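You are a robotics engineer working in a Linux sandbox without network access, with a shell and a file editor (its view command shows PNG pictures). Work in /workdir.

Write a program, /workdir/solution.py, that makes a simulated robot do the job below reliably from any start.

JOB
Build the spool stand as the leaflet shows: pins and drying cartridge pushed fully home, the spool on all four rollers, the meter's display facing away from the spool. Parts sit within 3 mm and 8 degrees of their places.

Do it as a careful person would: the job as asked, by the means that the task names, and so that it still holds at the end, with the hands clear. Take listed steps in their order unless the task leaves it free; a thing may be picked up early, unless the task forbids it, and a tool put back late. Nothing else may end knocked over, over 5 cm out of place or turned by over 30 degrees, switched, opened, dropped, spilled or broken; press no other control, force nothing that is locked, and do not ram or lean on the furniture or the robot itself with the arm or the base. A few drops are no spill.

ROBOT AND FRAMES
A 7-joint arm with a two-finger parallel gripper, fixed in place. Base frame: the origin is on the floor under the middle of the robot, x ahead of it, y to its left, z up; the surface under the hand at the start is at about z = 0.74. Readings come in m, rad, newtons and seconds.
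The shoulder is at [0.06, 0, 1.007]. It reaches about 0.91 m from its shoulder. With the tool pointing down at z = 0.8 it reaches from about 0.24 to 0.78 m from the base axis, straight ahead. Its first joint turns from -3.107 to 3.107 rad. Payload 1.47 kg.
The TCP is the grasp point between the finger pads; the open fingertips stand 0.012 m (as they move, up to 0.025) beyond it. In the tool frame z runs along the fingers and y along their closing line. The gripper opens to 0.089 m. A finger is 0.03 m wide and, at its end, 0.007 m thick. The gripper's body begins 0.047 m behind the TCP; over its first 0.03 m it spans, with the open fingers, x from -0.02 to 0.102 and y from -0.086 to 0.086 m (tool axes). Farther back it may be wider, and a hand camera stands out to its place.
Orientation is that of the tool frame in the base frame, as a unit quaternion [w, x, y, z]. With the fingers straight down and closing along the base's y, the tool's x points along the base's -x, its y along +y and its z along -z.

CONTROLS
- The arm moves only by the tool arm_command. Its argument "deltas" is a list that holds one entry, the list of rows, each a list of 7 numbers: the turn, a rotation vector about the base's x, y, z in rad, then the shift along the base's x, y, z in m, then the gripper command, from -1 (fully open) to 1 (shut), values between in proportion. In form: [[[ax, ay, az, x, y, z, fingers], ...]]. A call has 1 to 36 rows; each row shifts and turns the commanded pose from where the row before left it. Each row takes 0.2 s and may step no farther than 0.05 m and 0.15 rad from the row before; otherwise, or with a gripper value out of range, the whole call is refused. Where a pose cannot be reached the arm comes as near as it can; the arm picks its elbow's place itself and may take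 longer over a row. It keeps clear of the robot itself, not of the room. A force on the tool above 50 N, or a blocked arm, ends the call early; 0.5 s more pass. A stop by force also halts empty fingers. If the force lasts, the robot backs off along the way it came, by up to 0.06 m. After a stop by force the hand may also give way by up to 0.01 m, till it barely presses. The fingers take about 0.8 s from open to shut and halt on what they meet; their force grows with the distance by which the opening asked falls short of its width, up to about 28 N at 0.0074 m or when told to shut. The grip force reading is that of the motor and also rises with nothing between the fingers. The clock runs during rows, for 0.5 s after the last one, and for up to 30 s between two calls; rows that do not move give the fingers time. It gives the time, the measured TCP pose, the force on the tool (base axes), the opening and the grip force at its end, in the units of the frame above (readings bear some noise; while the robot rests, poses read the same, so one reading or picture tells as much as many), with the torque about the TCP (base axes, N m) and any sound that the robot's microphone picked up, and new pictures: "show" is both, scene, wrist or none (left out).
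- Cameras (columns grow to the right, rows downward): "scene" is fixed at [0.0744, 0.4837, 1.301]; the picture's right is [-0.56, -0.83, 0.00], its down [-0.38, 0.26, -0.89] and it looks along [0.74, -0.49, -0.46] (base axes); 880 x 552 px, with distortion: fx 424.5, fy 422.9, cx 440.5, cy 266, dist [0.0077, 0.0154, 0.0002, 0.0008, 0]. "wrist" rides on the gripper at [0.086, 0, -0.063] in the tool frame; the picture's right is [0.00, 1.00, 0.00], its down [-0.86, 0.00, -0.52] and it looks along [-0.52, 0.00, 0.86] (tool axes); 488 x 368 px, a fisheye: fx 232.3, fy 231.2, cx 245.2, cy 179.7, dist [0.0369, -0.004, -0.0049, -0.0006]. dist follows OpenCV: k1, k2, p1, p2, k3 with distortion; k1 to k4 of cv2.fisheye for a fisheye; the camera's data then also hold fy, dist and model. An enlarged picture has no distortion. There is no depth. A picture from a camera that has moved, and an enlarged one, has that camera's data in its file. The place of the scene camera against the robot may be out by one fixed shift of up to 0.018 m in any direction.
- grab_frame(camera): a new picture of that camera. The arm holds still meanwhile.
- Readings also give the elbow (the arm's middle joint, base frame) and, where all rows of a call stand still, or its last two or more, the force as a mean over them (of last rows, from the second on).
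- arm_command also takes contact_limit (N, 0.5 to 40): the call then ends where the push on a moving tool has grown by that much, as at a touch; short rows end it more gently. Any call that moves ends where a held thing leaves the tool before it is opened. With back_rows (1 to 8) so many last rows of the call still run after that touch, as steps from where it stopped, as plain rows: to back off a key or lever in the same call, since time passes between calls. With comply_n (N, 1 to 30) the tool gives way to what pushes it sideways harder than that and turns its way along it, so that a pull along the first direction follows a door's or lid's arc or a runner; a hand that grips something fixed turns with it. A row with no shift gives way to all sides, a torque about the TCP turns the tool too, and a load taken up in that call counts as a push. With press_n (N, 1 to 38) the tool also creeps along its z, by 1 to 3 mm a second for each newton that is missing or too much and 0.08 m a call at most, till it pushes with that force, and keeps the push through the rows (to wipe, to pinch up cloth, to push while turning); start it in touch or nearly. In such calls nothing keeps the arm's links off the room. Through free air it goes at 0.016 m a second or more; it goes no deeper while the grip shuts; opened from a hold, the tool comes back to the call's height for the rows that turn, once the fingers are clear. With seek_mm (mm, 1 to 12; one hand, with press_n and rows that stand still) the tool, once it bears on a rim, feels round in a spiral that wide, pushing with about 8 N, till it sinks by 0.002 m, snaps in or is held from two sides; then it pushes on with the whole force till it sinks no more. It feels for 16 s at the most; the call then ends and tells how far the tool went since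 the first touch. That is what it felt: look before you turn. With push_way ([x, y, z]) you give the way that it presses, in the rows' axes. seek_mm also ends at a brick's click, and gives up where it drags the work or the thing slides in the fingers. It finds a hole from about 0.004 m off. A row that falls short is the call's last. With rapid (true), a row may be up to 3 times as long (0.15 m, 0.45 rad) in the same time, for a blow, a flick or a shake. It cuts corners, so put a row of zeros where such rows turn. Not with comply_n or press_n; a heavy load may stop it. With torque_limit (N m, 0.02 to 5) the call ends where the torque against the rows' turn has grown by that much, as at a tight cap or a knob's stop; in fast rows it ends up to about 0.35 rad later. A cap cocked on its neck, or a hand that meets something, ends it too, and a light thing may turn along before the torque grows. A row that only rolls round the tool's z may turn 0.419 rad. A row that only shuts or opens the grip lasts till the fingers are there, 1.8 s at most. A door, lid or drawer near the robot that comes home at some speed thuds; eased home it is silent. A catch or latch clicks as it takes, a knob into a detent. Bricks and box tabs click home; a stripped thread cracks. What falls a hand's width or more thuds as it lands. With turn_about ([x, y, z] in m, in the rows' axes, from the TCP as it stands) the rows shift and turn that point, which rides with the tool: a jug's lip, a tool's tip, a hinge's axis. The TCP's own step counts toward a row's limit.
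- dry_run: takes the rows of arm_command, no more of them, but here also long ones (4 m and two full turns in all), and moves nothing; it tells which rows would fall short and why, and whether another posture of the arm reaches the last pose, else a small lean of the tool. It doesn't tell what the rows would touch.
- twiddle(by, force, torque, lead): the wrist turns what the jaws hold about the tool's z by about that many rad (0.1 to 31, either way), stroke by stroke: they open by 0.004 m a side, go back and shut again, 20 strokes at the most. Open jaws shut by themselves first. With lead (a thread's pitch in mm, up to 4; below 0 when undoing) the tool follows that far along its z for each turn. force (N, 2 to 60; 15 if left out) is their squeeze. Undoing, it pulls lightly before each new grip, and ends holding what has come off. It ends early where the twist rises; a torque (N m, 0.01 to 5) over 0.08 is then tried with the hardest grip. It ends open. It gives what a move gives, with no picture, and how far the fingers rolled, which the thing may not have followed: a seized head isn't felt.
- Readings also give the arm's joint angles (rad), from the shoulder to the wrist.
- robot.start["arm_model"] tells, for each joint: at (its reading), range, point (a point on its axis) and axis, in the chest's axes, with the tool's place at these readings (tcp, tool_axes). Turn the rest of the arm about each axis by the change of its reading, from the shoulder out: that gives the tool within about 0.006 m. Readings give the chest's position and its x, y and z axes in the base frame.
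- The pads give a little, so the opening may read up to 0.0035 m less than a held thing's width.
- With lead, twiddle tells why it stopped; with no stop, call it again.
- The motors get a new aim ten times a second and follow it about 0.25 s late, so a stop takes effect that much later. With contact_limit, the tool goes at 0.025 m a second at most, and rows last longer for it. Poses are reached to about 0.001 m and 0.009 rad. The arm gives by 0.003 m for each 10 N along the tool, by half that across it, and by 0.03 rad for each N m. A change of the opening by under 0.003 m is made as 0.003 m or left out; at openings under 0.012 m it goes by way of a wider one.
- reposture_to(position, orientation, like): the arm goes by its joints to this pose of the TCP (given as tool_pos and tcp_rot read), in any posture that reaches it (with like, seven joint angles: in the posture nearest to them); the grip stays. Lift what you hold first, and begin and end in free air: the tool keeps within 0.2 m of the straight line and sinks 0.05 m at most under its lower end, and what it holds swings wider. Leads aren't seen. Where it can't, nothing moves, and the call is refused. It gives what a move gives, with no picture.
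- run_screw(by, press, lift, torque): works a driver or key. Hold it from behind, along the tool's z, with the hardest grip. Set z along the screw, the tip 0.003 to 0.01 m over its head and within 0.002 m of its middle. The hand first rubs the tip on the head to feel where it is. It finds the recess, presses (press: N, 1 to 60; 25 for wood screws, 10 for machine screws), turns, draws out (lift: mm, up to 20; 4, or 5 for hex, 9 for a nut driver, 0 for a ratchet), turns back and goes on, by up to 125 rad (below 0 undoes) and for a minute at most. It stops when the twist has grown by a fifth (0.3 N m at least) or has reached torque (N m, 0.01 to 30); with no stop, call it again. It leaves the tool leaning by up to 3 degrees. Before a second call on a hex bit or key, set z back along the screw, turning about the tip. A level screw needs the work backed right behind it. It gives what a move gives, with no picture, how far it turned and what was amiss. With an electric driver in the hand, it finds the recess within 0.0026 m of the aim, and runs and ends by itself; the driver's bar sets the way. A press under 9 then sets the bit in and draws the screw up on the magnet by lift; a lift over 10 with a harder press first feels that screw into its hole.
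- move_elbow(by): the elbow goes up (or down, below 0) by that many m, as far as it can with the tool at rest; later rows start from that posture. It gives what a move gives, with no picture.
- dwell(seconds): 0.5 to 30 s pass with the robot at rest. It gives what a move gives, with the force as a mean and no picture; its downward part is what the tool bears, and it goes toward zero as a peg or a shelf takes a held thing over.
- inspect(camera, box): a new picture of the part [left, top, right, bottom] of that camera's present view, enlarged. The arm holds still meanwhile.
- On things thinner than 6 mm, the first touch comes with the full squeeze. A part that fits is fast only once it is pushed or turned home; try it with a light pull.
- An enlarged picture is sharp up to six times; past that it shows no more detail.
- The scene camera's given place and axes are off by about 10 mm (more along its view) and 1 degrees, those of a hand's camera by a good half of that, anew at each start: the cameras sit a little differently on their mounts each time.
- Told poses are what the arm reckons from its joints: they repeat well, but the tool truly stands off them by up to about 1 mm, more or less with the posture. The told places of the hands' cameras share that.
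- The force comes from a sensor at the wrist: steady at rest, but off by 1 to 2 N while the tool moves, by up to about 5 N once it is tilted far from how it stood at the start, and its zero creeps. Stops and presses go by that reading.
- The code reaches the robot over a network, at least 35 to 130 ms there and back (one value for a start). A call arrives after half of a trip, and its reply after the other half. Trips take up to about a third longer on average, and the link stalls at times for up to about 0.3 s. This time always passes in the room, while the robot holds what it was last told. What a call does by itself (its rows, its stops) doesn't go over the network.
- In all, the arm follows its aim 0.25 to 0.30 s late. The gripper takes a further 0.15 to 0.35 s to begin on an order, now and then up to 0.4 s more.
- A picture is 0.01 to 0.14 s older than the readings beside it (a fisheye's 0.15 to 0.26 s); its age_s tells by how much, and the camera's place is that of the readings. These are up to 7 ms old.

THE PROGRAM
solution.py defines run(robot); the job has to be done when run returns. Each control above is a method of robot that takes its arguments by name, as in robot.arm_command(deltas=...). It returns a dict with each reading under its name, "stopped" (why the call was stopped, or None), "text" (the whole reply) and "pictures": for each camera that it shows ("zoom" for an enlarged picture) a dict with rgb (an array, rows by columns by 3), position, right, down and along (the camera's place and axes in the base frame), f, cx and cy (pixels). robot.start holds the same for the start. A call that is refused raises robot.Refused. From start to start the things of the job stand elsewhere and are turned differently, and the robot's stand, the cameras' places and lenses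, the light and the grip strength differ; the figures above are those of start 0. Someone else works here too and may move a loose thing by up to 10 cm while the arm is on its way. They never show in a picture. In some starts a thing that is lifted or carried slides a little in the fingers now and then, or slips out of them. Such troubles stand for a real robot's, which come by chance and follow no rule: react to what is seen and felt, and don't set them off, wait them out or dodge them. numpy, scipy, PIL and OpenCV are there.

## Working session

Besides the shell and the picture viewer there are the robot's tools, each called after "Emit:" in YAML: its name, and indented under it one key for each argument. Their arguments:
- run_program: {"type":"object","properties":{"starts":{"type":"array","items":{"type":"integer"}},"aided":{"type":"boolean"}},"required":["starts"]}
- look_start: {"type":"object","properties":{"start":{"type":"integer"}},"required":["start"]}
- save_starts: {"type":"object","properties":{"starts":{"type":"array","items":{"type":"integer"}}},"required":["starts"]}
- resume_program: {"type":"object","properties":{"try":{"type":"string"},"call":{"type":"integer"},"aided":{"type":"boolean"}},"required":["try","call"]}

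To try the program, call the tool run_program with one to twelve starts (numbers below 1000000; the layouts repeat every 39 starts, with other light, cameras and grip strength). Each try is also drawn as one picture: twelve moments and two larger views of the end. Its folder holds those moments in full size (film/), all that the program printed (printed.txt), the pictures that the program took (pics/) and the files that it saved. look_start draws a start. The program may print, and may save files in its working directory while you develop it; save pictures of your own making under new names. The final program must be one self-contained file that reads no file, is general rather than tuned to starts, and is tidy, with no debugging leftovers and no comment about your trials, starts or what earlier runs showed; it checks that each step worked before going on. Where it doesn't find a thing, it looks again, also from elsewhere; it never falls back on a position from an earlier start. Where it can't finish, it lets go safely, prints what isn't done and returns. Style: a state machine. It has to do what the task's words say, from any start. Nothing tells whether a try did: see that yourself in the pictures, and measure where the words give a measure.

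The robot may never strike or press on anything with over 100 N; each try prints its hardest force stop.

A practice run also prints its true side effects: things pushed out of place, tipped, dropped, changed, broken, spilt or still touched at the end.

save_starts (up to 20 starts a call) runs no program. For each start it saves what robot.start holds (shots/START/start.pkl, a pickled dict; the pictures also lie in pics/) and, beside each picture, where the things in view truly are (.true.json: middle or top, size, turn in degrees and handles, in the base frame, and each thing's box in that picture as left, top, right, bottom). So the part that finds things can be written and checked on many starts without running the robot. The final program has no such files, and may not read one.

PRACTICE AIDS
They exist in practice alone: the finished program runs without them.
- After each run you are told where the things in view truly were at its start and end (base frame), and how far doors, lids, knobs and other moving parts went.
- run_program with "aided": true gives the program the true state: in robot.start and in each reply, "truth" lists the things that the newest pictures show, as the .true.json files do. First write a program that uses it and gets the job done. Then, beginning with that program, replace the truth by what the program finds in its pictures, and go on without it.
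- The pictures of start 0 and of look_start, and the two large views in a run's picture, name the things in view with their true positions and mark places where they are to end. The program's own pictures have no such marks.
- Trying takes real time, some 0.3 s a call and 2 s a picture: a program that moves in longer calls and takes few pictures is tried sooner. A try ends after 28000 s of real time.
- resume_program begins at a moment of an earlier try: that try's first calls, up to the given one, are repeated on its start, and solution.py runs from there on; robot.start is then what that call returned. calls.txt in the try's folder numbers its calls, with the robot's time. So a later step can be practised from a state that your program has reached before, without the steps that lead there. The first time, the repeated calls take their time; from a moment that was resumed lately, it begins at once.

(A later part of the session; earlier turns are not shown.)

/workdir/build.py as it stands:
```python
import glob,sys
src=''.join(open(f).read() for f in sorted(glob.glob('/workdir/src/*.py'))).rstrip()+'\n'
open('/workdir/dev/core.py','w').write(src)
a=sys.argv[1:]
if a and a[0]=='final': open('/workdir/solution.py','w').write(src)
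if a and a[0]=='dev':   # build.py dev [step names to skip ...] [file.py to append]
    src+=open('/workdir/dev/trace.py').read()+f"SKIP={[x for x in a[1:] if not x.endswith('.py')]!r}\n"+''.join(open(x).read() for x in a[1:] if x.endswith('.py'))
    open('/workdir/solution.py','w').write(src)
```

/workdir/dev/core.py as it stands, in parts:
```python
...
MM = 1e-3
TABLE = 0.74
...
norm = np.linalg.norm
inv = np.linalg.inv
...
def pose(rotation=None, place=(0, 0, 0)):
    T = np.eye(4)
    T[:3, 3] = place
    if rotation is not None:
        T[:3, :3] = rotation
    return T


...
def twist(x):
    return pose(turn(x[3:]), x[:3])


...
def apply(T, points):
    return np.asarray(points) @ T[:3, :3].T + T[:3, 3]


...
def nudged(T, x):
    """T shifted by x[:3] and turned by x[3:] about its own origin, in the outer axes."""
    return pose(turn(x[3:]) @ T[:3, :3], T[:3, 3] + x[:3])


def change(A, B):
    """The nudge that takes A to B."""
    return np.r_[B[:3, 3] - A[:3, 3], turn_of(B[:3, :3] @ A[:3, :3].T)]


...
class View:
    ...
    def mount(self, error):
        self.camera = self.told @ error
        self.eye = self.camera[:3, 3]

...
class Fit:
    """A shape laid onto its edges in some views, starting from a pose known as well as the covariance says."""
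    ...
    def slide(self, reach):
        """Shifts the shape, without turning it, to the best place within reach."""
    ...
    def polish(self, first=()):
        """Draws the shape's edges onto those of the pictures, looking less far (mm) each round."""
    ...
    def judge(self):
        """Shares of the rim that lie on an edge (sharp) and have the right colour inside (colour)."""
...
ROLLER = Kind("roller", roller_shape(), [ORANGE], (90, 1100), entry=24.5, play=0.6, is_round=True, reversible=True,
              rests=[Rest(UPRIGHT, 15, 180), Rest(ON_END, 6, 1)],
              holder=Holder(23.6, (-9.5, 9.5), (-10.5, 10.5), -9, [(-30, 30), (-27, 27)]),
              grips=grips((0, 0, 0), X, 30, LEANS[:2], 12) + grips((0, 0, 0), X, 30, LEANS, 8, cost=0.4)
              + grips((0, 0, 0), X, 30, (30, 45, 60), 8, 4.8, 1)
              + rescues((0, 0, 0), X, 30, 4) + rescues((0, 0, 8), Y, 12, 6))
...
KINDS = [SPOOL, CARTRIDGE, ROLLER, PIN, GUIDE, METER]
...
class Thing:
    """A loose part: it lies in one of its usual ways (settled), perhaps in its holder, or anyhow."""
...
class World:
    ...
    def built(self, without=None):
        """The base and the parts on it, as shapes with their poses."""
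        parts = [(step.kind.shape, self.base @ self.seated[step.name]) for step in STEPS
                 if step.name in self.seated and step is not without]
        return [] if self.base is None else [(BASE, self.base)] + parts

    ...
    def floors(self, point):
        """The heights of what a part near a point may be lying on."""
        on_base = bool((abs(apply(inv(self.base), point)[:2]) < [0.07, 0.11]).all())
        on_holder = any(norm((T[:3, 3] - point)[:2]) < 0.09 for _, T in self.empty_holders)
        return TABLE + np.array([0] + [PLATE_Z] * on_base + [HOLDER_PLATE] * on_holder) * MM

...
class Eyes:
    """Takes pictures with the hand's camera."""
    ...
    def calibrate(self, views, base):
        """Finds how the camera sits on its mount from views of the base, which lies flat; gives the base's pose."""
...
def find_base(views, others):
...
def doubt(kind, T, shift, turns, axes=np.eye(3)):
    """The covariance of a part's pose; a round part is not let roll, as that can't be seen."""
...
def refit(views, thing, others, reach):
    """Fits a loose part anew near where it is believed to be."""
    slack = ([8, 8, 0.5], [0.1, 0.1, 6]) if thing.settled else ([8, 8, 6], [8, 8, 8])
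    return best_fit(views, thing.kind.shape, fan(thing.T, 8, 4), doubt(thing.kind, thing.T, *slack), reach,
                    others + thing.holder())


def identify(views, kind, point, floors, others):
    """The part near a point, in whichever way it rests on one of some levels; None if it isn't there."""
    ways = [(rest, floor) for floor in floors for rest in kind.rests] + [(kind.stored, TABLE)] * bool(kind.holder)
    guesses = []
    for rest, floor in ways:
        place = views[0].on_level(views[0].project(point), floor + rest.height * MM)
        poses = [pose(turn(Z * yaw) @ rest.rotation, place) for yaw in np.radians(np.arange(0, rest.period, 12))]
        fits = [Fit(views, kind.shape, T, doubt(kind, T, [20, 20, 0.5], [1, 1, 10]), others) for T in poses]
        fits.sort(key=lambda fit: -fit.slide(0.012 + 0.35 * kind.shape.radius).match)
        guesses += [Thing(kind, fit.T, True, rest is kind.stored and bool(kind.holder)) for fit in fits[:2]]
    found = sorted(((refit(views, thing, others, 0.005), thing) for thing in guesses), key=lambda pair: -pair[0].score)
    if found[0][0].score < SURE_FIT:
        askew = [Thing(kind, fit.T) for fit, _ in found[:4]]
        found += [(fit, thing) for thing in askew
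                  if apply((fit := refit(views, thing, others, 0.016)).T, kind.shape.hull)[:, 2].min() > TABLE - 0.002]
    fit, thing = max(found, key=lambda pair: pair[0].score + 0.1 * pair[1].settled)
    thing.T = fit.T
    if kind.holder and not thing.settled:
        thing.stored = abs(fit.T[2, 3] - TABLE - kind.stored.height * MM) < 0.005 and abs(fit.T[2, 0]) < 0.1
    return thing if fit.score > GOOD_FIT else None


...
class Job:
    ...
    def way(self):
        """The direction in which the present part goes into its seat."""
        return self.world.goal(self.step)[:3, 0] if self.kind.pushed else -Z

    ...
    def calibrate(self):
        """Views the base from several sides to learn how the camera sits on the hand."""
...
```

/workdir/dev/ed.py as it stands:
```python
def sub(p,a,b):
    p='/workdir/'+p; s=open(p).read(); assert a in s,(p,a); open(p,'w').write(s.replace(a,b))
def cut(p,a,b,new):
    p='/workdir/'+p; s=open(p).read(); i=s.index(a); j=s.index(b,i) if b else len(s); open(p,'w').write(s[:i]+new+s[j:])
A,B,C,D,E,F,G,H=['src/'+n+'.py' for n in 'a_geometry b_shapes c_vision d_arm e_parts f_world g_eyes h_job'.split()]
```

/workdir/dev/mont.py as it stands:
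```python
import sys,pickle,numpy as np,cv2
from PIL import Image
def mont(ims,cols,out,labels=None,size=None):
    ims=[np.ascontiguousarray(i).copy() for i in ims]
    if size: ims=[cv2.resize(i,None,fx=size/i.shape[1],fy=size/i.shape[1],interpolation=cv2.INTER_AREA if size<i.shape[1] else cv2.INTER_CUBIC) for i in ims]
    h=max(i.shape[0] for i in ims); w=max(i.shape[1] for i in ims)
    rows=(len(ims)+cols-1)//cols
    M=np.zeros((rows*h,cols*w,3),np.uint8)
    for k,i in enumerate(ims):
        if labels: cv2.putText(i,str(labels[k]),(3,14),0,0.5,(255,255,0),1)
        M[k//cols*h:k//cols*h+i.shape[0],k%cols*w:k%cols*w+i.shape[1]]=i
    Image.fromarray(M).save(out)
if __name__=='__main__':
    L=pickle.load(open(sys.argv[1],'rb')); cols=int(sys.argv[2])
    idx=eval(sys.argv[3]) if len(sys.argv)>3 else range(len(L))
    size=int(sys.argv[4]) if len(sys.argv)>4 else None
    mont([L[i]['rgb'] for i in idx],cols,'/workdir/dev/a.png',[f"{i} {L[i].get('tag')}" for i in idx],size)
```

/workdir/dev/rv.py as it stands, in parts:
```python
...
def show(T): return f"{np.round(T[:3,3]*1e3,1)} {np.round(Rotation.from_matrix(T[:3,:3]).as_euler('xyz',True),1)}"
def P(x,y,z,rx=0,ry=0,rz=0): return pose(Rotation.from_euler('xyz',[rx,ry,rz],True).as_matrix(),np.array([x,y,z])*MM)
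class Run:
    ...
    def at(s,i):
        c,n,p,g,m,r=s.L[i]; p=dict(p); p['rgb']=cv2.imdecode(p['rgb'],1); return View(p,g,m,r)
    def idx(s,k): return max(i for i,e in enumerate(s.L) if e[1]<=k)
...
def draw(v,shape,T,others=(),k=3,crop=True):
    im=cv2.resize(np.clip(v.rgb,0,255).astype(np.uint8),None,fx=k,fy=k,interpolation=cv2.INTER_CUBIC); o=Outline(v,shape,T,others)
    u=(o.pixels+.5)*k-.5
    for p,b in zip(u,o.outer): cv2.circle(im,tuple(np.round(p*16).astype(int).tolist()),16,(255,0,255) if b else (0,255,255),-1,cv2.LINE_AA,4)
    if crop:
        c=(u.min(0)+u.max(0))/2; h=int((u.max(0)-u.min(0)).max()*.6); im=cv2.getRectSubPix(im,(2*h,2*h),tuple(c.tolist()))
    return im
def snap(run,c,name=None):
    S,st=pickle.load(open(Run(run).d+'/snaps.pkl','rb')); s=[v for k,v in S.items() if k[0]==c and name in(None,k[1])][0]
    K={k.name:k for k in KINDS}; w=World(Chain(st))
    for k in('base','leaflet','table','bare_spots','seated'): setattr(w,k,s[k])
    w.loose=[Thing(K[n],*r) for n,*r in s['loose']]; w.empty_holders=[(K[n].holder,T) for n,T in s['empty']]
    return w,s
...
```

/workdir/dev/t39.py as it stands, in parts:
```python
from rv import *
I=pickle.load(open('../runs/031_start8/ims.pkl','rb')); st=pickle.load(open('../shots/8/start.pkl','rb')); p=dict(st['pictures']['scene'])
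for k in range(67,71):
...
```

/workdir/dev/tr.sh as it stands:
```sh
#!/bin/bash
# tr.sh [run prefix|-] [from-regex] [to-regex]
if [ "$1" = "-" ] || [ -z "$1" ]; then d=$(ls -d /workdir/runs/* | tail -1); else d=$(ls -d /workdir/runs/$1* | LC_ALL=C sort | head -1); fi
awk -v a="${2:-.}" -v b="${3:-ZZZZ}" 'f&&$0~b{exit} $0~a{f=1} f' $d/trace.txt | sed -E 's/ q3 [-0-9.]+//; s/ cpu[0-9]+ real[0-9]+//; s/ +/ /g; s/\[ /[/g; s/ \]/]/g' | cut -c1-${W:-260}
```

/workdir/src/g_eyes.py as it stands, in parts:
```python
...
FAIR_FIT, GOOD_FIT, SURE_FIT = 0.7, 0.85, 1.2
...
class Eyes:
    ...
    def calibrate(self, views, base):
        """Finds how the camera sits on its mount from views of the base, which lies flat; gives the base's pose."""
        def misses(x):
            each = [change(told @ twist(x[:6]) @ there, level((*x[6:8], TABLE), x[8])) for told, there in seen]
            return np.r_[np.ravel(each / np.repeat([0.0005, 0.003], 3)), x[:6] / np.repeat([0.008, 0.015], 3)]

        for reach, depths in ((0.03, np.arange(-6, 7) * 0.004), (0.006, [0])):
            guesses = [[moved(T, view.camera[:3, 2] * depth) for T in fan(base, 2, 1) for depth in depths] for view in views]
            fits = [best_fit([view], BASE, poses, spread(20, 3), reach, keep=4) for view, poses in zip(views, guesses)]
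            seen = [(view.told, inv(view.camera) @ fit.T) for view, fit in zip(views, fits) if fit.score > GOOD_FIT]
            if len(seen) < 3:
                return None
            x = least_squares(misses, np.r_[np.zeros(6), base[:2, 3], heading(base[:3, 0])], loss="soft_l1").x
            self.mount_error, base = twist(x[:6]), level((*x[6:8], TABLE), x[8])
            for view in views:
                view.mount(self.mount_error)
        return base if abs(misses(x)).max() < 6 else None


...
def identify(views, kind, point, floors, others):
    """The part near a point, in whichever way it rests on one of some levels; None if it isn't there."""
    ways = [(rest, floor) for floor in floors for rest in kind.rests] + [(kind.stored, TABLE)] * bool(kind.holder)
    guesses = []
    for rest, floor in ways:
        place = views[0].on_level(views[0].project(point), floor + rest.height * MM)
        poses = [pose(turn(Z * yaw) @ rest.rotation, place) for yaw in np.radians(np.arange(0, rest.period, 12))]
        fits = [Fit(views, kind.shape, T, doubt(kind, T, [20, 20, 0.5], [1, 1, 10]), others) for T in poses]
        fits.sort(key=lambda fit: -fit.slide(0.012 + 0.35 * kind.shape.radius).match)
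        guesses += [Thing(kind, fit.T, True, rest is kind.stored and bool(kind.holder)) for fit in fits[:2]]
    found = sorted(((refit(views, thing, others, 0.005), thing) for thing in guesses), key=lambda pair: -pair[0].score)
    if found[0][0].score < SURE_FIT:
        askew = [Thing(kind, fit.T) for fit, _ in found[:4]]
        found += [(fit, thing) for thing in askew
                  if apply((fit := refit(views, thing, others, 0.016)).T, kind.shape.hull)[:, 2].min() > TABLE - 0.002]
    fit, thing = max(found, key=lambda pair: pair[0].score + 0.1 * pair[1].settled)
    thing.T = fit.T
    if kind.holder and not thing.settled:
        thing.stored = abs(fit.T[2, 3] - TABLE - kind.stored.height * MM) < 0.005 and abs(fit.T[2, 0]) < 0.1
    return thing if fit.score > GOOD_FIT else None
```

```bash
cd /workdir/dev; cat > t41.py <<'E'
from rv import *
import time,os
def one(a):
    run,seed=a; R=Run(run); rng=np.random.default_rng(seed)
    i0=next(i for i,e in enumerate(R.L) if e[2].get('model')!='fisheye'); idx=[]
    while R.L[i0][2].get('model')!='fisheye': idx.append(i0); i0+=1
    ref=R.L[-1][4]
    extra=twist(np.r_[rng.normal(0,.004,2),rng.normal(0,.008),rng.normal(0,.008,3)]) if seed else np.eye(4)
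    def v(i):
        w=R.at(i); w.told=w.told@extra; w.mount(np.eye(4)); return w
    base=find_base([v(idx[0]-1)],[])
    if base is None: return run,seed,'nobase',np.round(inv(extra)@ref,3)[:3,3]*1e3
    e=Eyes.__new__(Eyes); e.mount_error=np.eye(4); t0=time.time(); b=e.calibrate([v(i) for i in idx],base)
    err=change(ref,extra@e.mount_error)*1e3
    return run,seed,'FAIL' if b is None else 'ok' if norm(err[:3])<1 else 'off',np.round((inv(extra)@ref)[:3,3]*1e3),np.round(err,1),len(idx),round(time.time()-t0)
runs=['032_start45','032_start50','033_start49','033_start51','031_start13','031_start22','031_start28','031_start3','031_start33','031_start8','029_start0','029_start19','029_start21','029_start36','029_start37']
from multiprocessing import Pool
R=Pool(2).map(one,[(r,s*100+n if s else 0) for n,r in enumerate(runs) for s in range(4)],1)
print(Counter(r[2] for r in R),max(r[-1] for r in R))
for r in R:
    if r[2]!='ok' or r[1]==0: print(*r)
E
time python3 t41.py
```

```text
Counter({'ok': 40, 'off': 19, 'FAIL': 1}) 11
032_start45 0 ok [  3.  -3. -11.] [ 0.1 -0.1  0.  -0.4 -0.3 -0.4] 4 10
032_start45 100 off [  7.  -4. -17.] [ 1.6 -0.   0.1 -0.2 -5.1  7.6] 4 10
032_start50 0 ok [ 4. -0. 15.] [ 0.2  0.3  0.3  0.9 -0.5 -0.7] 4 10
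032_start50 201 FAIL [-4.  2. 31.] [ -5.3  -2.7  -9.5 -15.4  18.5  14.4] 4 9
032_start50 301 off [ 2.  6. 29.] [-1.3  0.2  0.2  0.7  4.9 -9.5] 4 10
033_start49 0 ok [-0.  1.  5.] [ 0.2  0.  -0.1  0.1 -0.4 -0.2] 4 10
033_start49 102 off [-3. -8. -3.] [ 1.6  0.  -0.   0.1 -5.2  7.6] 4 10
033_start49 202 off [-8.  4. 13.] [ 2.8 -0.   0.  -0.1 -9.5 15.1] 4 10
033_start49 302 off [-0.  3. 24.] [ 2.1 -0.  -0.1  0.  -6.9 10.6] 4 9
033_start51 0 ok [ 0. -0. -2.] [ 0.   0.  -0.   0.1 -0.  -0. ] 4 10
033_start51 103 off [-4.  5. -8.] [ -1.8  -0.    0.   -0.1   6.  -10.2] 4 10
033_start51 203 off [  2.   1. -10.] [ 2.7  0.   0.   0.  -8.9 14.6] 4 10
033_start51 303 off [3. 2. 5.] [ 1.8  0.  -0.  -0.  -6.   9.9] 4 10
031_start13 0 ok [-5. -2.  1.] [ 0.  -0.   0.  -0.1 -0.  -0.1] 4 10
031_start22 0 ok [ 1. -2. -6.] [-0.1  0.1  0.   0.2  0.3 -0.1] 4 10
031_start28 0 ok [  3.  -6. -10.] [ 0.3  0.3 -0.1  0.9 -1.   3. ] 4 10
031_start3 0 ok [-3.  4.  6.] [ 0.  -0.  -0.  -0.1 -0.  -0. ] 4 10
031_start3 107 off [-5. 11.  6.] [ 1.3  0.  -0.   0.1 -4.5  7.5] 4 10
031_start3 207 off [-5. 10.  5.] [ 1.3 -0.1 -0.  -0.1 -4.7  7.6] 4 11
031_start3 307 off [-3.  1.  3.] [-1.  -0.   0.  -0.1  3.6 -6.2] 4 11
031_start33 0 ok [-5. -3. -9.] [-0.5  0.3  0.   0.9  1.5 -4. ] 4 11
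031_start8 0 ok [ 0. -2. -3.] [-0.   0.  -0.   0.1  0.1  0.1] 4 10
031_start8 209 off [ 1. -0.  9.] [ -2.3  -0.    0.   -0.1   7.5 -12.6] 4 10
031_start8 309 off [ 6. -6.  2.] [ 1.  -0.  -0.  -0.1 -3.3  5.4] 4 10
029_start0 0 ok [-5. -4. -2.] [-0.  -0.   0.  -0.1  0.1  0. ] 4 10
029_start0 310 off [ -6.  -3. -11.] [ 1.1 -0.1 -0.  -0.1 -3.5  6.1] 4 10
029_start19 0 ok [-3.  2. -3.] [-0.   0.   0.   0.   0.1  0.1] 4 10
029_start19 111 off [-2.  6. -4.] [ 2.2 -0.1 -0.  -0.1 -7.3 13. ] 4 10
029_start19 211 off [2. 2. 5.] [ -2.4   0.1   0.    0.1   8.  -13.3] 4 10
029_start21 0 ok [ 2. -7.  6.] [ 0.  -0.   0.  -0.1 -0.  -0. ] 4 10
029_start21 112 off [  7. -11.  11.] [ 2.6  0.1  0.   0.  -8.5 14. ] 4 10
029_start36 0 ok [-1.  3.  8.] [-0.  -0.   0.  -0.1  0.1  0.1] 4 10
029_start36 113 off [-7.  1.  8.] [ 2.4 -0.  -0.  -0.1 -8.4 14.3] 4 10
029_start36 213 off [-2.  7. 10.] [-1.6  0.   0.  -0.   5.7 -9.6] 4 10
029_start37 0 ok [-3. -0.  3.] [ 0.  -0.   0.  -0.1 -0.1  0.1] 4 10
real	6m4.558s
user	12m0.750s
sys	0m2.549s
```

```bash
cd /workdir; sed -i 's/np.arange(-6, 7) \* 0.004/np.arange(-8, 9) * 0.004/; s/fan(base, 2, 1) for depth/fan(base, 1.5, 1.5) for depth/' src/g_eyes.py; python3 build.py; W=170 dev/tr.sh 033_start51 "== lost roller 3" "== survey roller 4 c245" | grep -E "identify|settled|==" | head -50
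```

```text
== lost roller 3 c101 held [-0.4 -0.1 13.3] [-180. 0.2 -179.9]
== survey roller 3 c103
 #53 identify roller [462.6 -178.1 753.3] [0.1 -1.7 145.6] d [-0.5 0.1 -1.7 16.9 25.1 59.5] m1.09 s0.50 c0.99 seen1.00 = 0.99
 settled False stored False others [(0.98, 13), (0.85, 15), (0.84, 15), (0.81, 20)]
 #54 identify roller [464.7 -176. 751.1] [-0. 0. 114.6] d [0.1 -2.1 0.2 -0. -0. -24.] m0.67 s0.36 c0.77 seen1.00 = 0.75
 settled True stored False others [(0.84, 17), (0.83, 16), (0.73, 14), (0.69, 15)]
== survey roller 3 c120
 #60 identify roller [462.2 -178.4 752.9] [0. -1.7 146.5] d [-0.8 0.2 -2.1 16.1 24.9 -12.4] m1.25 s0.55 c1.00 seen1.00 = 1.05
 settled False stored False others [(1.04, 13), (0.99, 15), (0.98, 15), (0.87, 15)]
 #61 identify roller [464.3 -179.2 759.] [0. -0. 117.3] d [1.1 -1.2 -0.1 0. 0. 22.] m0.86 s0.36 c0.76 seen1.00 = 0.75
 settled True stored False others [(0.74, 13), (0.84, 16), (0.83, 17), (0.72, 17)]
== survey roller 3 c139
 #68 identify roller [462.3 -178.2 753.1] [0.1 -1.8 146.7] d [-0.7 0.1 -1.9 16.5 25.9 55.7] m1.16 s0.52 c0.99 seen1.00 = 1.01
 settled False stored False others [(1.01, 13), (0.99, 15), (0.99, 15), (0.87, 15)]
 #69 identify roller [464.3 -177.4 755.1] [-0. 0. 115.] d [-0.6 0.1 -0. -0.1 -0. -18.1] m0.69 s0.39 c0.77 seen1.00 = 0.78
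 settled True stored False others [(0.75, 13), (0.82, 16), (0.82, 16), (0.71, 16)]
== choose roller 3 c160
== draw_base roller 3 c160
== choose roller 3 c160
== reach roller 3 c160
== grasp roller 3 c164
== lift roller 3 c166 held [0. 0. 12.9] [180. -0. -0.]
== carry roller 3 c168 held [-0.1 -0.1 12.8] [180. 0.1 -0.1]
== align roller 3 c169 held [-0.1 -0.1 12.8] [180. 0.1 -0.1]
== lower_in roller 3 c173 held [-0.1 -0.1 12.8] [180. 0.3 -0.1]
== release roller 3 c176 held [-0. -0.1 12.8] [180. 0.2 -0.1]
== check roller 3 c178
== choose roller 3 c179
== survey roller 4 c179
 #84 identify roller [462.5 -178.2 753.1] [-0.1 -1.6 145.4] d [-0.6 0.3 -1.9 15.9 22.4 -57.1] m1.12 s0.51 c0.99 seen1.00 = 1.00
 settled False stored False others [(1.0, 13), (0.98, 15), (0.98, 15), (0.87, 15)]
 #85 identify roller [464.1 -177.5 755.] [-0. 0. 116.1] d [-0.5 -1. -0.3 -0.1 -0. -67.3] m0.65 s0.42 c0.78 seen1.00 = 0.81
 settled True stored False others [(0.76, 13), (0.83, 17), (0.83, 17), (0.72, 15)]
== survey roller 4 c192
 #91 identify roller [462. -178. 753.] [0. -1.6 146.6] d [-0.8 0.1 -2. 15.4 24.1 -12.7] m1.21 s0.51 c0.99 seen1.00 = 1.00
 settled False stored False others [(1.0, 13), (0.98, 15), (0.98, 15), (0.86, 15)]
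 #92 identify roller [464.5 -177.2 755.3] [-0. 0. 114.7] d [-0.5 0.3 -0.1 -0. -0. 47.] m0.65 s0.40 c0.77 seen1.00 = 0.78
 settled True stored False others [(0.76, 13), (0.73, 13), (0.83, 17), (0.82, 17)]
== survey roller 4 c211
 #99 identify roller [462.3 -178.4 752.8] [0.1 -1.8 146.8] d [-0.8 0.2 -2.2 17.1 26.2 66.7] m1.10 s0.52 c0.99 seen1.00 = 1.01
 settled False stored False others [(1.01, 13), (0.98, 15), (0.98, 15), (0.87, 15)]
 #100 identify roller [464.6 -179. 758.5] [0. -0. 116.9] d [1.1 -1. -0.3 0. 0. 16.] m0.81 s0.39 c0.77 seen1.00 = 0.77
 settled True stored False others [(0.73, 13), (0.82, 17), (0.82, 17), (0.69, 17)]
== choose roller 4 c232
== draw_base roller 4 c232
== choose roller 4 c232
== survey roller 4 c232
 #105 identify roller [462.3 -178.3 753.] [0.1 -1.6 145.6] d [-0.7 0.2 -2. 15.6 23.3 58.1] m1.14 s0.51 c0.99 seen1.00 = 1.01
 settled False stored False others [(1.01, 13), (0.99, 15), (0.89, 15), (0.88, 15)]
 #106 identify roller [464. -176.8 755.3] [-0. 0. 116.] d [-0.5 -0.7 -0.1 -0.1 -0. -69.3] m0.64 s0.40 c0.78 seen1.00 = 0.79
```

```bash
cd /workdir/dev; python3 - <<'E'
from rv import *
R=Run('033_start51'); i=R.idx(54); ims=[]
for j in (i-1,i):
    v=R.at(j); im=np.clip(v.rgb,0,255).astype(np.uint8); ims.append(cv2.resize(im,(600,600),interpolation=cv2.INTER_CUBIC))
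cv2.imwrite('a.png',np.hstack(ims)[...,::-1])
E
cat ../src/b_shapes.py | sed -n 1,207p
```

```text
# ---------------------------------------------------------------- shapes (drawn in mm)

BLUE, ORANGE, YELLOW, GREEN, BLACK, DARK, RED, WHITE, PALE, MAT, PLAIN = range(11)


def box(xs, ys, zs):
    return np.array([[x, y, z] for x in xs for y in ys for z in zs], float)


def ring(radius, x, n=32):
    a = (np.arange(n) + 0.5) * 2 * math.pi / n
    return np.c_[np.full(n, x), radius * np.cos(a), radius * np.sin(a)]


def lathe(profile, n=32):
    return np.vstack([ring(radius, x, n) for x, radius in profile])


def rounded(width, length, radius, z, n=4):
    return np.array([[sx * (width / 2 - radius) + radius * math.cos(a),
                      sy * (length / 2 - radius) + radius * math.sin(a), z]
                     for k, (sx, sy) in enumerate([(1, 1), (-1, 1), (-1, -1), (1, -1)])
                     for a in np.linspace(k, k + 1, n + 1) * math.pi / 2])


def rectangle(a, b, z):
    return np.array([[-a, -b, z], [a, -b, z], [a, b, z], [-a, b, z]], float)


class Shape:
    """Convex solids of known colours and lines drawn on them, with points along all edges."""

    def __init__(self, solids, lines=(), step=1.5):
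        self.tones, self.planes, self.corners = [], [], []
        edges = []
        for tone, points in solids:
            hull = ConvexHull(points)
            normals = hull.equations[:, :3]
            self.tones.append(tone)
            self.planes.append(np.unique(np.round(hull.equations, 5), axis=0) * [1, 1, 1, MM])
            self.corners.append(points[hull.vertices] * MM)
            for i, neighbours in enumerate(hull.neighbors):
                for k, j in enumerate(neighbours):
                    bend = normals[i] @ normals[j]
                    if j > i and bend < 0.99999:
                        a, b = points[np.delete(hull.simplices[i], k)]
                        edges.append((a, b, normals[i], normals[j], bend < 0.85, tone))
        for points, normal in lines:
            edges += [(a, b, normal, normal, True, PLAIN) for a, b in zip(points, np.roll(points, -1, 0))]
        a, b, side0, side1, sharp, tone = map(np.array, zip(*edges))
        length = norm(b - a, axis=1)
        count = np.maximum(1, np.round(length / step)).astype(int)
        e = np.repeat(np.arange(len(count)), count)
        share = (np.concatenate([np.arange(n) for n in count]) + 0.5) / count[e]
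        self.points = (a[e] + (b - a)[e] * share[:, None]) * MM
        self.along = ((b - a) / length[:, None])[e]
        self.side0, self.side1, self.sharp, self.tone = side0[e], side1[e], sharp[e], tone[e]
        self.length = (length / count)[e] * MM
        self.hull = np.vstack(self.corners)
        self.middle = (self.hull.min(0) + self.hull.max(0)) / 2
        self.radius = norm(self.hull - self.middle, axis=1).max()
        self.sparse = self.points[np.unique(np.round(self.points / (2.5 * step * MM)), axis=0, return_index=True)[1]]
        centres = [c.mean(0) for c in self.corners]
        self.balls = [(m, norm(c - m, axis=1).max()) for c, m in zip(self.corners, centres)]

    def crosses(self, points, eye, start=0.0, grow=-1e-4, tone=None):
        """Which of the lines from the points to the eye pass through a solid."""
        ray = eye - points
        hit = np.zeros(len(points), bool)
        for planes, own, (centre, radius) in zip(self.planes, self.tones, self.balls):
            if tone is not None and own != tone:
                continue
            close = norm(np.cross(centre - points, ray), axis=1) < (radius + 2 * abs(grow)) * norm(ray, axis=1)
            i = np.flatnonzero(close & ~hit)
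            rate = ray[i] @ planes[:, :3].T
            rate[rate == 0] = 1e-12
            t = (grow - points[i] @ planes[:, :3].T - planes[:, 3]) / rate
            hit[i] = np.where(rate < 0, t, start).max(1, initial=start) < np.where(rate > 0, t, 1).min(1, initial=1)
        return hit

    def gaps(self, points, cap):
        """How far each point lies outside the solids, up to cap; below zero inside."""
        gap = np.full(len(points), cap)
        for planes, (centre, radius) in zip(self.planes, self.balls):
            i = np.flatnonzero(norm(points - centre, axis=1) < radius + cap)
            if len(i):
                gap[i] = np.minimum(gap[i], (points[i] @ planes[:, :3].T + planes[:, 3]).max(1))
        return gap


FORK_ROWS = (-15, 65)
FORK_X, FORK_OUTSIDE, AXLE_Z = 20.5, 33, 43.5
PLATE_Z = 11.5
GUIDE_SOCKET, METER_SOCKET = (-30, -77), (28, -77)


def base_shape():
    plate = [rounded(118, 198, 11, PLATE_Z), rounded(120, 200, 12, PLATE_Z - 1), rounded(120, 200, 12, 3.5)]
    solids, lines = [np.vstack(plate)], []
    for y in FORK_ROWS:
        for s in (-1, 1):
            solids.append(box((s * 13.9, s * 27.1), (y - 10.5, y + 10.5), (PLATE_Z, 30.8)))
            for a, b in ((9, 13.9), (27.1, FORK_OUTSIDE)):
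                eye = [(s * a, 7.9), (s * (a + 0.6), 8.5), (s * (b - 0.6), 8.5), (s * b, 7.9)]
                solids.append(lathe(eye, 24) + [0, y, AXLE_Z])
                solids.append(np.vstack([box((s * a, s * b), (y - 11, y + 11), (PLATE_Z,)),
                                         box((s * a, s * b), (y - 6.5, y + 6.5), (38,))]))
                lines += [(ring(4.8, s * x, 16) + [0, y, AXLE_Z], X * s * way) for x, way in ((a, -1), (b, 1))]
    for (x, y), a, b, z in ((METER_SOCKET, 15.3, 8.3, 19.5), (GUIDE_SOCKET, 12.3, 9.3, 23.5)):
        solids.append(box((x - a, x + a), (y - b, y + b), (PLATE_Z, z)))
        lines.append((rectangle(a - 2.05, b - 2.05, z) + [x, y, 0], Z))
    return Shape([(BLUE, s) for s in solids], lines)


def roller_shape():
    solids = [lathe([(s * 6, 15), (s * 4.8, 15), (s * 3, 12.5)]) for s in (-1, 1)]
    solids.append(lathe([(-3.5, 12.5), (3.5, 12.5)]))
    lines = [(ring(radius, s * 6), X * s) for s in (-1, 1) for radius in (11, 6)]
    return Shape([(ORANGE, s) for s in solids], lines, 1)


def pin_shape():
    return Shape([(YELLOW, lathe([(-19, 7), (-18, 8), (-6.5, 8), (-6, 7.5)])),
                  (PLAIN, lathe([(-7, 3.95), (17, 3.95), (19, 1.95)]))], step=1)


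def guide_shape():
    eye = lathe([(-5.5, 10.5), (-5, 11), (5, 11), (5.5, 10.5)])[:, [1, 0, 2]] + [0, 0, 26]
    lines = [(ring(4, s * 5.5, 16)[:, [1, 0, 2]] + [0, 0, 26], Y * s) for s in (-1, 1)]
    return Shape([(GREEN, box((-9, 9), (-6, 6), (-37, 20))), (GREEN, eye)], lines)


def meter_shape():
    body = np.vstack([box((-16, 16), (-5, 5), (-6, 14)), box((-14, 14), (-7, 7), (-6, 14)),
                      box((-14, 14), (-5, 5), (-8, 16))])
    tab, display = box((-12, 12), (-5, 5), (-16, -7)), box((-12, 12), (-7.35, -6), (-2, 12))
    return Shape([(BLACK, body), (BLACK, tab), (PLAIN, display)], step=1)


def spool_shape():
    flanges = [(BLACK, lathe([(s * 21.8, 70), (s * 19.6, 70)], 48)) for s in (-1, 1)]
    lines = [(ring(26.2, s * 21.8), X * s) for s in (-1, 1)]
    return Shape(flanges + [(RED, lathe([(-20.5, 60), (20.5, 60)], 48))], lines, 3)


def cartridge_shape():
    solids = [lathe([(-29.4, 11), (-28.4, 12), (-12.5, 12)]), lathe([(-13.5, 29), (-10.5, 29)]),
              lathe([(-11.5, 25), (26.5, 25), (29.5, 22)])]
    return Shape([(WHITE, s) for s in solids], [(ring(12.2, -13.5), -X)])


def tip_depth(opening):
    """How far the fingertips stand beyond the TCP: they swing on 55 mm links."""
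    return math.sqrt(0.055 ** 2 - (opening / 2 - 0.00894) ** 2) - 0.02974


def finger_solids(opening):
    y, z = opening / 2 / MM, tip_depth(opening) / MM
    solids = []
    for s in (-1, 1):
        for half, inner, outer, end in ((15, 0, 2.2, -0.5), (16, 2, 6.5, 0.4)):
            outline = rounded(2 * half, 39, 3, 0, 3)[:, [0, 2, 1]] + [0, 0, z + end - 19.5]
            solids.append(np.vstack([outline + [0, s * (y + d), 0] for d in (inner, outer)]))
        solids.append(np.vstack([box((-8, 8), (s * (y + 6), s * (y + 12.5)), (z - 39, z - 11)),
                                 box((-4, 4), (s * (y + 6), s * (y + 12.5)), (z - 6,))]))
    return solids


def body_solids(opening):
    y, z = opening / 2 / MM, tip_depth(opening) / MM
    solids = [np.vstack([box((-21, 21), (-46, 46), (-47,)), box((-24, 24), (-52, 52), (-53,)),
                         box((-38, 38), (-52, 52), (-150,))])]
    for s in (-1, 1):
        solids.append(np.vstack([box((-15, 15), (s * (y + 3), s * (y + 18)), (z - 35, z - 48)),
                                 box((-15, 15), (s * (y / 2 + 10), s * (y + 42)), (z - 62,))]))
        solids.append(box((-8, 8), (s * 30, s * (y / 1.6 + 59)), (z - 60, z - 100)))
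    return solids


def wrist_solids():
    camera = np.vstack([box((68,), (-22, 22), (-70,)), box((102,), (-22, 22), (-50,)),
                        box((90,), (-22, 22), (-108,)), box((124,), (-22, 22), (-88,))])
    stalk = np.vstack([box((20,), (-12, 12), (-105, -145)), box((95,), (-12, 12), (-75, -110))])
    wrist = lathe([(-150, 52), (-190, 125), (-300, 125)], 12)[:, [1, 2, 0]]
    return [camera, stalk, box((-58, -20), (-28, 28), (-82, -130)), wrist]


Hand = namedtuple("Hand", "seen fingers bulk")


@functools.lru_cache(None)
def hand_shapes(millimetres):
    """The hand at an opening: what its camera sees of it, its fingers, and all that lies behind them."""
    fingers, body = finger_solids(millimetres * MM), body_solids(millimetres * MM)
    return Hand(*(Shape([(BLACK, solid) for solid in solids], step=step)
                  for solids, step in ((fingers + body, 5), (fingers, 1.2), (body + wrist_solids(), 4))))


def leaflet_shape():
    """The room that the leaflet takes up behind the middle of its lower edge."""
    return Shape([(WHITE, np.vstack([box((-235, 235), (-8, 200), (0,)), box((-235, 235), (140, 200), (270,))]))], step=6)


BASE = base_shape()
LEAFLET = leaflet_shape()
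```

View /workdir/dev/a.png

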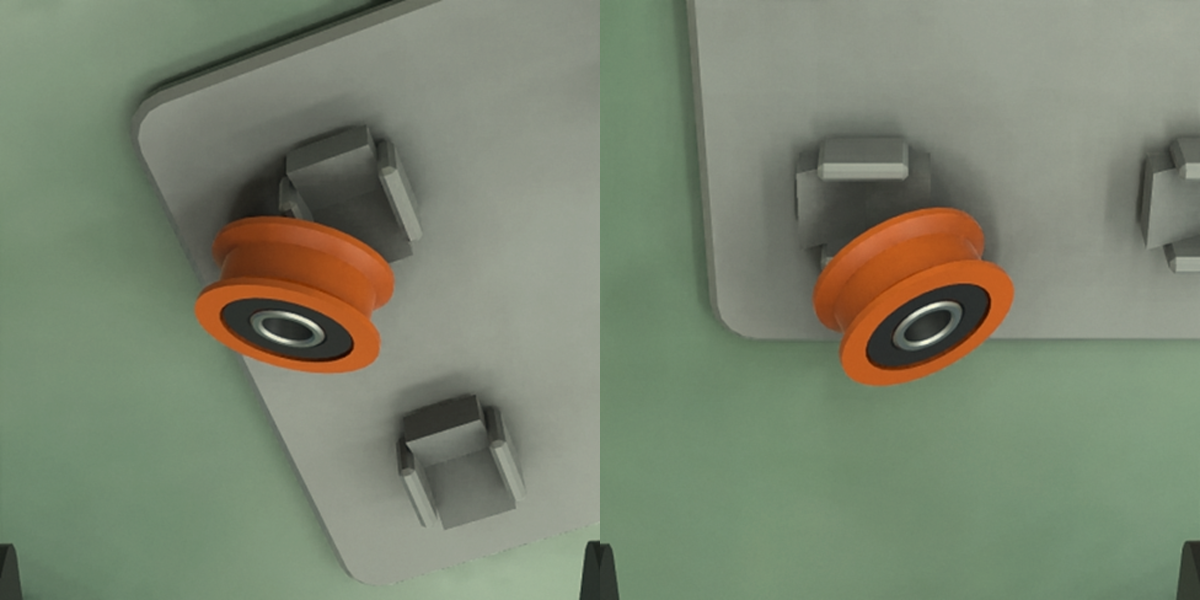

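```bash
cd /workdir; cat > dev/e1.py <<'E'
from ed import *
sub(G,'''def identify(views''','''def tumble(views, thing, others):
    """Fits a part that may lie askew: tries it turned every way, and again by less from the best of those."""
    kind, fits = thing.kind, []
    for by in (0.45, 0.22):
        axes = thing.T[:3, :3] * [not kind.is_round, 1, 1]
        ways = {tuple(axes @ way) for way in itertools.product((-by, 0, by), repeat=3)}
        poses = [nudged(thing.T, np.r_[0, 0, 0, way]) for way in ways]
        tried = [Fit(views, kind.shape, T, doubt(kind, T, [8, 8, 6], 8), others).slide(0.007) for T in poses]
        fits += [fit.polish() for fit in sorted(tried, key=lambda fit: -fit.match)[:3]]
        thing.T = max(fits, key=lambda fit: fit.score).T
    return refit(views, thing, others, 0.003)


def identify(views''')
sub(G,'''(fit := refit(views, thing, others, 0.016))''','''(fit := tumble(views, thing, others))''')
E
PYTHONPATH=dev python3 dev/e1.py; python3 build.py; cd dev; cat > t42.py <<'E'
from rv import *
import re,time
K={k.name:k for k in KINDS}
def cases(run,lim=1.2):
    d=Run(run).d; out=[]; st=None
    for l in open(d+'/trace.txt'):
        if l.startswith('== '): st=(int(re.search(r' c(\d+) ',l).group(1)),l.split()[1])
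        m=re.match(r'\s+#(\d+) identify (\w+) \[([^\]]*)\].* = ([\d.]+)',l)
        if m and 0.7<float(m.group(4))<lim:
            p=np.array(m.group(3).split(),float)*MM
            if not any(o[2]==m.group(2) and norm(o[3]-p)<.02 and o[6]==len(views(run,int(m.group(1)))) for o in out): out.append((run,int(m.group(1)),m.group(2),p,float(m.group(4)),st,len(views(run,int(m.group(1))))))
    return out
@functools.lru_cache(None)
def RR(run): return Run(run)
def views(run,n):
    R=RR(run); i=R.idx(n); tr=open(R.d+'/trace.txt').read()
    a=re.search(r'#%d identify (\w+) \[([^\]]*)\]'%(n-1),tr); b=re.search(r'#%d identify (\w+) \[([^\]]*)\]'%n,tr)
    two=a and a.group(1)==b.group(1) and norm(np.array(a.group(2).split(),float)[:2]-np.array(b.group(2).split(),float)[:2])<20
    return [i-1,i] if two else [i]
def one(c):
    run,n,k,p,s,st,_=c; w,_=snap(run,*st); V=[RR(run).at(i) for i in views(run,n)]; t0=time.time()
    import core; sc=[]; 
    th=identify(V,K[k],p,w.floors(p),w.built())
    f=th and Fit(V,K[k].shape,th.T,np.eye(6),w.built()).judge()
    print(run,n,k,len(V),s,'->',th and ('%.2f'%f.score,th.settled,show(th.T)),'%.0fs'%(time.time()-t0),flush=True)
    return th and [cv2.resize(draw(v,K[k].shape,th.T,w.built()),(300,300)) for v in V[-1:]]
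if __name__=='__main__':
    from multiprocessing import Pool
    C=[c for r in sys.argv[1:] for c in cases(r)]
    R=[r[0] for r in Pool(2).map(one,C,1) if r][:20]; R+=[R[0]*0]*(-len(R)%5)
    cv2.imwrite('a.png',np.vstack([np.hstack(R[i:i+5]) for i in range(0,len(R),5)])[...,::-1])
E
time python3 t42.py 033_start51 033_start49 033_start50 032_start50 032_start51 032_start49 030_start28 030_start33 030_start8
```

```text
033_start51 53 roller 1 0.99 -> ('1.05', False, '[ 465.  -179.1  757.4] [  0.2  -4.4 145.6]') 4s
033_start51 54 roller 2 0.75 -> None 8s
033_start51 310 spool 1 0.82 -> None 5s
033_start51 255 meter 2 1.18 -> ('1.19', True, '[677.8 -13.1 746.3] [ 90.    0.  -50.9]') 13s
033_start51 326 spool 1 0.92 -> ('0.87', True, '[377.4  14.2 821.5] [ -0.    0.  129.4]') 5s
033_start49 14 cartridge 1 1.15 -> ('1.15', True, '[594.6 347.2 775.8] [  0.    0.  171.4]') 4s
033_start51 352 spool 1 0.71 -> None 5s
033_start49 215 guide 1 1.18 -> ('1.06', True, '[354.8 442.9 788.5] [ -0.    0.  104.1]') 8s
033_start49 187 guide 2 0.85 -> ('0.85', True, '[462.8 608.6 748.8] [  0.   88.2 -45.7]') 12s
033_start49 297 cartridge 1 1.1 -> ('1.10', True, '[535.5 308.4 767.6] [-0.3  6.1 84.7]') 6s
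033_start49 234 meter 2 1.15 -> ('1.25', False, '[454.7 325.2 756. ] [173.7  89.3 148.9]') 14s
033_start50 23 cartridge 1 1.14 -> ('1.14', True, '[598.2 321.1 775.9] [ -0.    0.  159.7]') 4s
033_start49 298 cartridge 2 1.11 -> ('1.11', True, '[535.5 308.4 767.6] [ 0.1  6.2 84.6]') 12s
033_start50 33 meter 1 1.19 -> ('1.18', True, '[610.3 119.5 755.8] [  0.  -0. 121.]') 6s
033_start50 34 meter 2 1.15 -> ('1.15', True, '[610.6 119.7 755.8] [ -0.    0.  120.9]') 10s
033_start50 177 guide 2 1.14 -> ('1.15', True, '[449.1 315.6 745.8] [90. -0. 94.]') 12s
033_start50 239 cartridge 1 1.11 -> ('1.10', True, '[515.9 358.  767.7] [  0.3   6.2 174.4]') 6s
033_start50 210 meter 2 1.06 -> ('1.09', True, '[221.2 400.7 747.3] [ 90.    0.  135.1]') 18s
032_start50 23 cartridge 1 1.13 -> ('1.13', True, '[598.1 321.2 775.8] [  0.    0.  159.6]') 4s
033_start50 240 cartridge 2 1.06 -> ('1.06', True, '[515.5 358.  766.8] [  0.2   6.2 174.1]') 12s
032_start51 13 spool 1 1.18 -> ('1.18', True, '[557.4 190.5 827.3] [-0.   0.  68.9]') 3s
032_start49 14 cartridge 1 1.13 -> ('1.13', True, '[594.7 347.5 775.8] [ -0.    0.  171.5]') 4s
030_start28 13 spool 1 1.13 -> ('1.13', True, '[238.5 714.4 827.5] [ -0.   -0.  114.7]') 3s
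030_start28 14 cartridge 1 1.11 -> ('1.11', True, '[506.1 425.4 775.9] [  0.   0. 113.]') 4s
030_start33 13 spool 1 1.13 -> ('1.11', True, '[335.7 693.4 827.2] [ -0.    0.  151.6]') 3s
030_start33 19 roller 1 1.19 -> ('1.23', True, '[539.1 280.  763.6] [  0.    0.  125.5]') 3s
030_start33 27 meter 1 1.17 -> ('1.17', True, '[410.7 331.9 755.8] [  0.    0.  119.4]') 5s
030_start33 35 cartridge 1 1.03 -> ('1.03', True, '[696.1 405.6 775.9] [  0.    0.  155.5]') 4s
030_start28 204 meter 2 1.13 -> ('1.24', False, '[337.7 541.2 758.4] [91.8  0.3 38.9]') 18s
real	1m50.876s
user	3m36.173s
sys	0m1.060s
```

```bash
cd /workdir/dev; cat > t43.py <<'E'
from rv import *
R=Run('033_start51'); i=R.idx(54); V=[R.at(i-1),R.at(i)]; out=[]
for yaw in range(0,180,15):
  for t in range(-60,61,15):
    T=P(464,-178,757,0,t,yaw); f=Fit(V,ROLLER.shape,T,doubt(ROLLER,T,[8,8,8],8)).slide(.012); m=f.match; f.polish(); out.append((round(f.score,2),round(m,2),yaw,t,show(f.T),f))
out.sort(key=lambda o:-o[0])
for o in out[:6]: print(*o[:5])
print([(o[1],o[2],o[3]) for o in sorted(out,key=lambda o:-o[1])[:8]])
cv2.imwrite('a.png',np.hstack([cv2.resize(draw(v,ROLLER.shape,out[0][5].T),(500,500)) for v in V])[...,::-1])
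E
python3 t43.py; sed -n '/== survey roller 3 c103/,/== survey roller 3 c120/p' ../runs/033_start51/trace.txt | cut -c1-150 | tail -12
```

```text
1.43 0.91 150 -60 [ 464.3 -178.4  758. ] [ 12.4 -54.7 135.3]
1.42 0.84 120 -60 [ 464.3 -178.4  758. ] [-12.9 -54.7 135.3]
1.42 1.2 135 -60 [ 464.3 -178.4  758. ] [ -0.3 -54.7 135.3]
1.09 0.85 135 -45 [ 464.8 -179.2  758.1] [  1.1 -49.8 133.4]
0.91 0.63 150 -45 [ 465.3 -177.8  756.5] [  5.7 -49.5 142.3]
0.89 0.7 165 -60 [ 464.7 -176.7  756.6] [ 17.7 -55.7 144.2]
[(np.float64(1.2), 135, -60), (np.float64(0.91), 150, -60), (np.float64(0.85), 135, -45), (np.float64(0.84), 120, -60), (np.float64(0.7), 165, -60), (np.float64(0.64), 120, -45), (np.float64(0.64), 150, 0), (np.float64(0.63), 150, -45)]
  c112 t243 8 [ 365.1 -212.1 1105.3] e [ 0.  -0.1  0.6] 4 F [-0.1, 0.1, -0.3] w42.8/0 q3 -0.4 q7 0.2 
  c114 t245 2 [ 365.1 -211.6 1105. ] e [-0.   0.4  0.3] 5 F [0.1, 0.3, -0.2] w42.8/0 q3 -0.1 q7 -0.1 
   #49 find_base base [432.  -10.7 740.3] [  0.   -0.  122.1] d [-2.1  0.1  0.3  0.   0.1 37. ] m1.30 s0.78 c0.99 seen1.00 = 1.28
   leaflet [730. -10. 740.] [  0.   0. -80.]
  c116 t250 7 [ 499.2 -193.5 1104.4] e [-0.2 -0.1 -0.3] 2 F [-0.2, 0.0, -0.2] w42.8/0 q3 0.0 q7 -0.0 
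  c117 t259 7 [ 499.  -193.2  901.4] e [-0.4  0.2 -0.6] 2 F [0.0, 0.1, -0.1] w42.8/0 q3 0.0 q7 -0.0 
   #53 identify roller [ 462.6 -178.1  753.3] [  0.1  -1.7 145.6] d [-0.5  0.1 -1.7 16.9 25.1 59.5] m1.09 s0.50 c0.99 seen1.00 = 0.99
     settled False stored False others [(0.98, 13), (0.85, 15), (0.84, 15), (0.81, 20)]
  c119 t265 11 [ 466.2 -216.   901.8] e [ 0.3  0.4 -0.2] 7 F [0.2, 0.3, -0.1] w42.8/0 q3 -0.1 q7 1.1 
   #54 identify roller [ 464.7 -176.   751.1] [ -0.    0.  114.6] d [  0.1  -2.1   0.2  -0.   -0.  -24. ] m0.67 s0.36 c0.77 seen1.00 = 0.75
     settled True stored False others [(0.84, 17), (0.83, 16), (0.73, 14), (0.69, 15)]
== survey roller 3 c120 cpu64 real254
```

```bash
cd /workdir; cat > dev/e1.py <<'E'
from ed import *
cut(G,'def tumble(','def identify(','''def tumble(views, kind, place, others):
    """Fits a part that leans on something, by trying it turned every way."""
    poses = [pose(R, place) for R in Rotation.random(300 if kind.is_round else 1500, random_state=0).as_matrix()]
    fits = [Fit(views, kind.shape, T, doubt(kind, T, 8, 8), others).slide(0.008) for T in poses]
    fits.sort(key=lambda fit: -fit.match)
    return [Thing(kind, fit.polish([3]).T) for fit in fits[:8]]


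''')
cut(G,'    found = sorted(((refit','    thing.T = fit.T\n','''
    def ranked(things, reach):
        pairs = [(refit(views, thing, others, reach), thing) for thing in things]
        pairs = [pair for pair in pairs if apply(pair[0].T, kind.shape.hull)[:, 2].min() > TABLE - 0.003]
        return sorted(found + pairs, key=lambda pair: -pair[0].score - 0.1 * pair[1].settled)

    found = []
    found = ranked(guesses, 0.005)
    if found and found[0][0].score < SURE_FIT:
        found = ranked([Thing(kind, fit.T) for fit, _ in found[:4]], 0.016)
    if found and len(views) > 1 and found[0][0].sharp < 0.62 and found[0][0].colour > 0.5:
        found = ranked(tumble(views, kind, found[0][0].T[:3, 3], others), 0.003)
    if not found:
        return None
    fit, thing = found[0]
''')
E
PYTHONPATH=dev python3 dev/e1.py; python3 build.py; sed -n '/^def identify/,$p' src/g_eyes.py; cat runs/03[013]*/trace.txt | grep -E "identify (meter|guide|cartridge|spool|pin|roller)" | sed -E 's/.*identify ([a-z]+) .* s([0-9.]+) c([0-9.]+) .*= ([0-9.]+)/\1 \2 \3 \4/' | python3 -c "
import sys,collections
D=collections.defaultdict(list)
for l in sys.stdin: k,s,c,t=l.split(); D[k].append((float(s),float(c)))
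for k,v in D.items(): print(k,len(v),sorted(set(v))[:14])"
```

```text
def identify(views, kind, point, floors, others):
    """The part near a point, in whichever way it rests on one of some levels; None if it isn't there."""
    ways = [(rest, floor) for floor in floors for rest in kind.rests] + [(kind.stored, TABLE)] * bool(kind.holder)
    guesses = []
    for rest, floor in ways:
        place = views[0].on_level(views[0].project(point), floor + rest.height * MM)
        poses = [pose(turn(Z * yaw) @ rest.rotation, place) for yaw in np.radians(np.arange(0, rest.period, 12))]
        fits = [Fit(views, kind.shape, T, doubt(kind, T, [20, 20, 0.5], [1, 1, 10]), others) for T in poses]
        fits.sort(key=lambda fit: -fit.slide(0.012 + 0.35 * kind.shape.radius).match)
        guesses += [Thing(kind, fit.T, True, rest is kind.stored and bool(kind.holder)) for fit in fits[:2]]

    def ranked(things, reach):
        pairs = [(refit(views, thing, others, reach), thing) for thing in things]
        pairs = [pair for pair in pairs if apply(pair[0].T, kind.shape.hull)[:, 2].min() > TABLE - 0.003]
        return sorted(found + pairs, key=lambda pair: -pair[0].score - 0.1 * pair[1].settled)

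    found = []
    found = ranked(guesses, 0.005)
    if found and found[0][0].score < SURE_FIT:
        found = ranked([Thing(kind, fit.T) for fit, _ in found[:4]], 0.016)
    if found and len(views) > 1 and found[0][0].sharp < 0.62 and found[0][0].colour > 0.5:
        found = ranked(tumble(views, kind, found[0][0].T[:3, 3], others), 0.003)
    if not found:
        return None
    fit, thing = found[0]
    thing.T = fit.T
    if kind.holder and not thing.settled:
        thing.stored = abs(fit.T[2, 3] - TABLE - kind.stored.height * MM) < 0.005 and abs(fit.T[2, 0]) < 0.1
    return thing if fit.score > GOOD_FIT else None


spool 41 [(0.17, 0.77), (0.18, 0.69), (0.18, 0.79), (0.19, 0.74), (0.19, 0.76), (0.21, 0.71), (0.22, 0.69), (0.24, 0.42), (0.27, 0.44), (0.3, 0.44), (0.3, 0.81), (0.31, 0.8), (0.32, 0.51), (0.37, 0.47)]
cartridge 67 [(0.07, 0.4), (0.08, 0.3), (0.1, 0.32), (0.11, 0.39), (0.13, 0.29), (0.13, 0.32), (0.14, 0.3), (0.14, 0.4), (0.15, 0.28), (0.15, 0.3), (0.15, 0.31), (0.15, 0.35), (0.16, 0.29), (0.16, 0.44)]
roller 214 [(0.21, 0.6), (0.23, 0.57), (0.23, 0.62), (0.23, 0.69), (0.24, 0.02), (0.25, 0.7), (0.28, 0.0), (0.28, 0.56), (0.28, 0.75), (0.3, 0.5), (0.31, 0.68), (0.31, 0.74), (0.32, 0.68), (0.32, 0.75)]
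pin 75 [(0.75, 1.0), (0.83, 0.89), (0.86, 0.95), (0.88, 0.87), (0.88, 0.96), (0.88, 1.0), (0.89, 0.93), (0.89, 0.95), (0.89, 1.0), (0.9, 0.73), (0.9, 0.96), (0.9, 1.0), (0.91, 0.85), (0.91, 0.91)]
guide 30 [(0.42, 0.85), (0.76, 0.81), (0.78, 0.87), (0.8, 0.68), (0.81, 0.83), (0.81, 0.86), (0.81, 0.87), (0.81, 0.89), (0.82, 0.8), (0.83, 0.87), (0.84, 0.75), (0.84, 0.9), (0.85, 0.76), (0.85, 0.79)]
meter 68 [(0.71, 0.92), (0.72, 0.86), (0.72, 0.87), (0.72, 0.92), (0.74, 0.65), (0.74, 0.72), (0.74, 0.91), (0.74, 0.94), (0.75, 0.76), (0.75, 0.98), (0.76, 0.85), (0.76, 0.95), (0.77, 0.9), (0.77, 0.96)]
```

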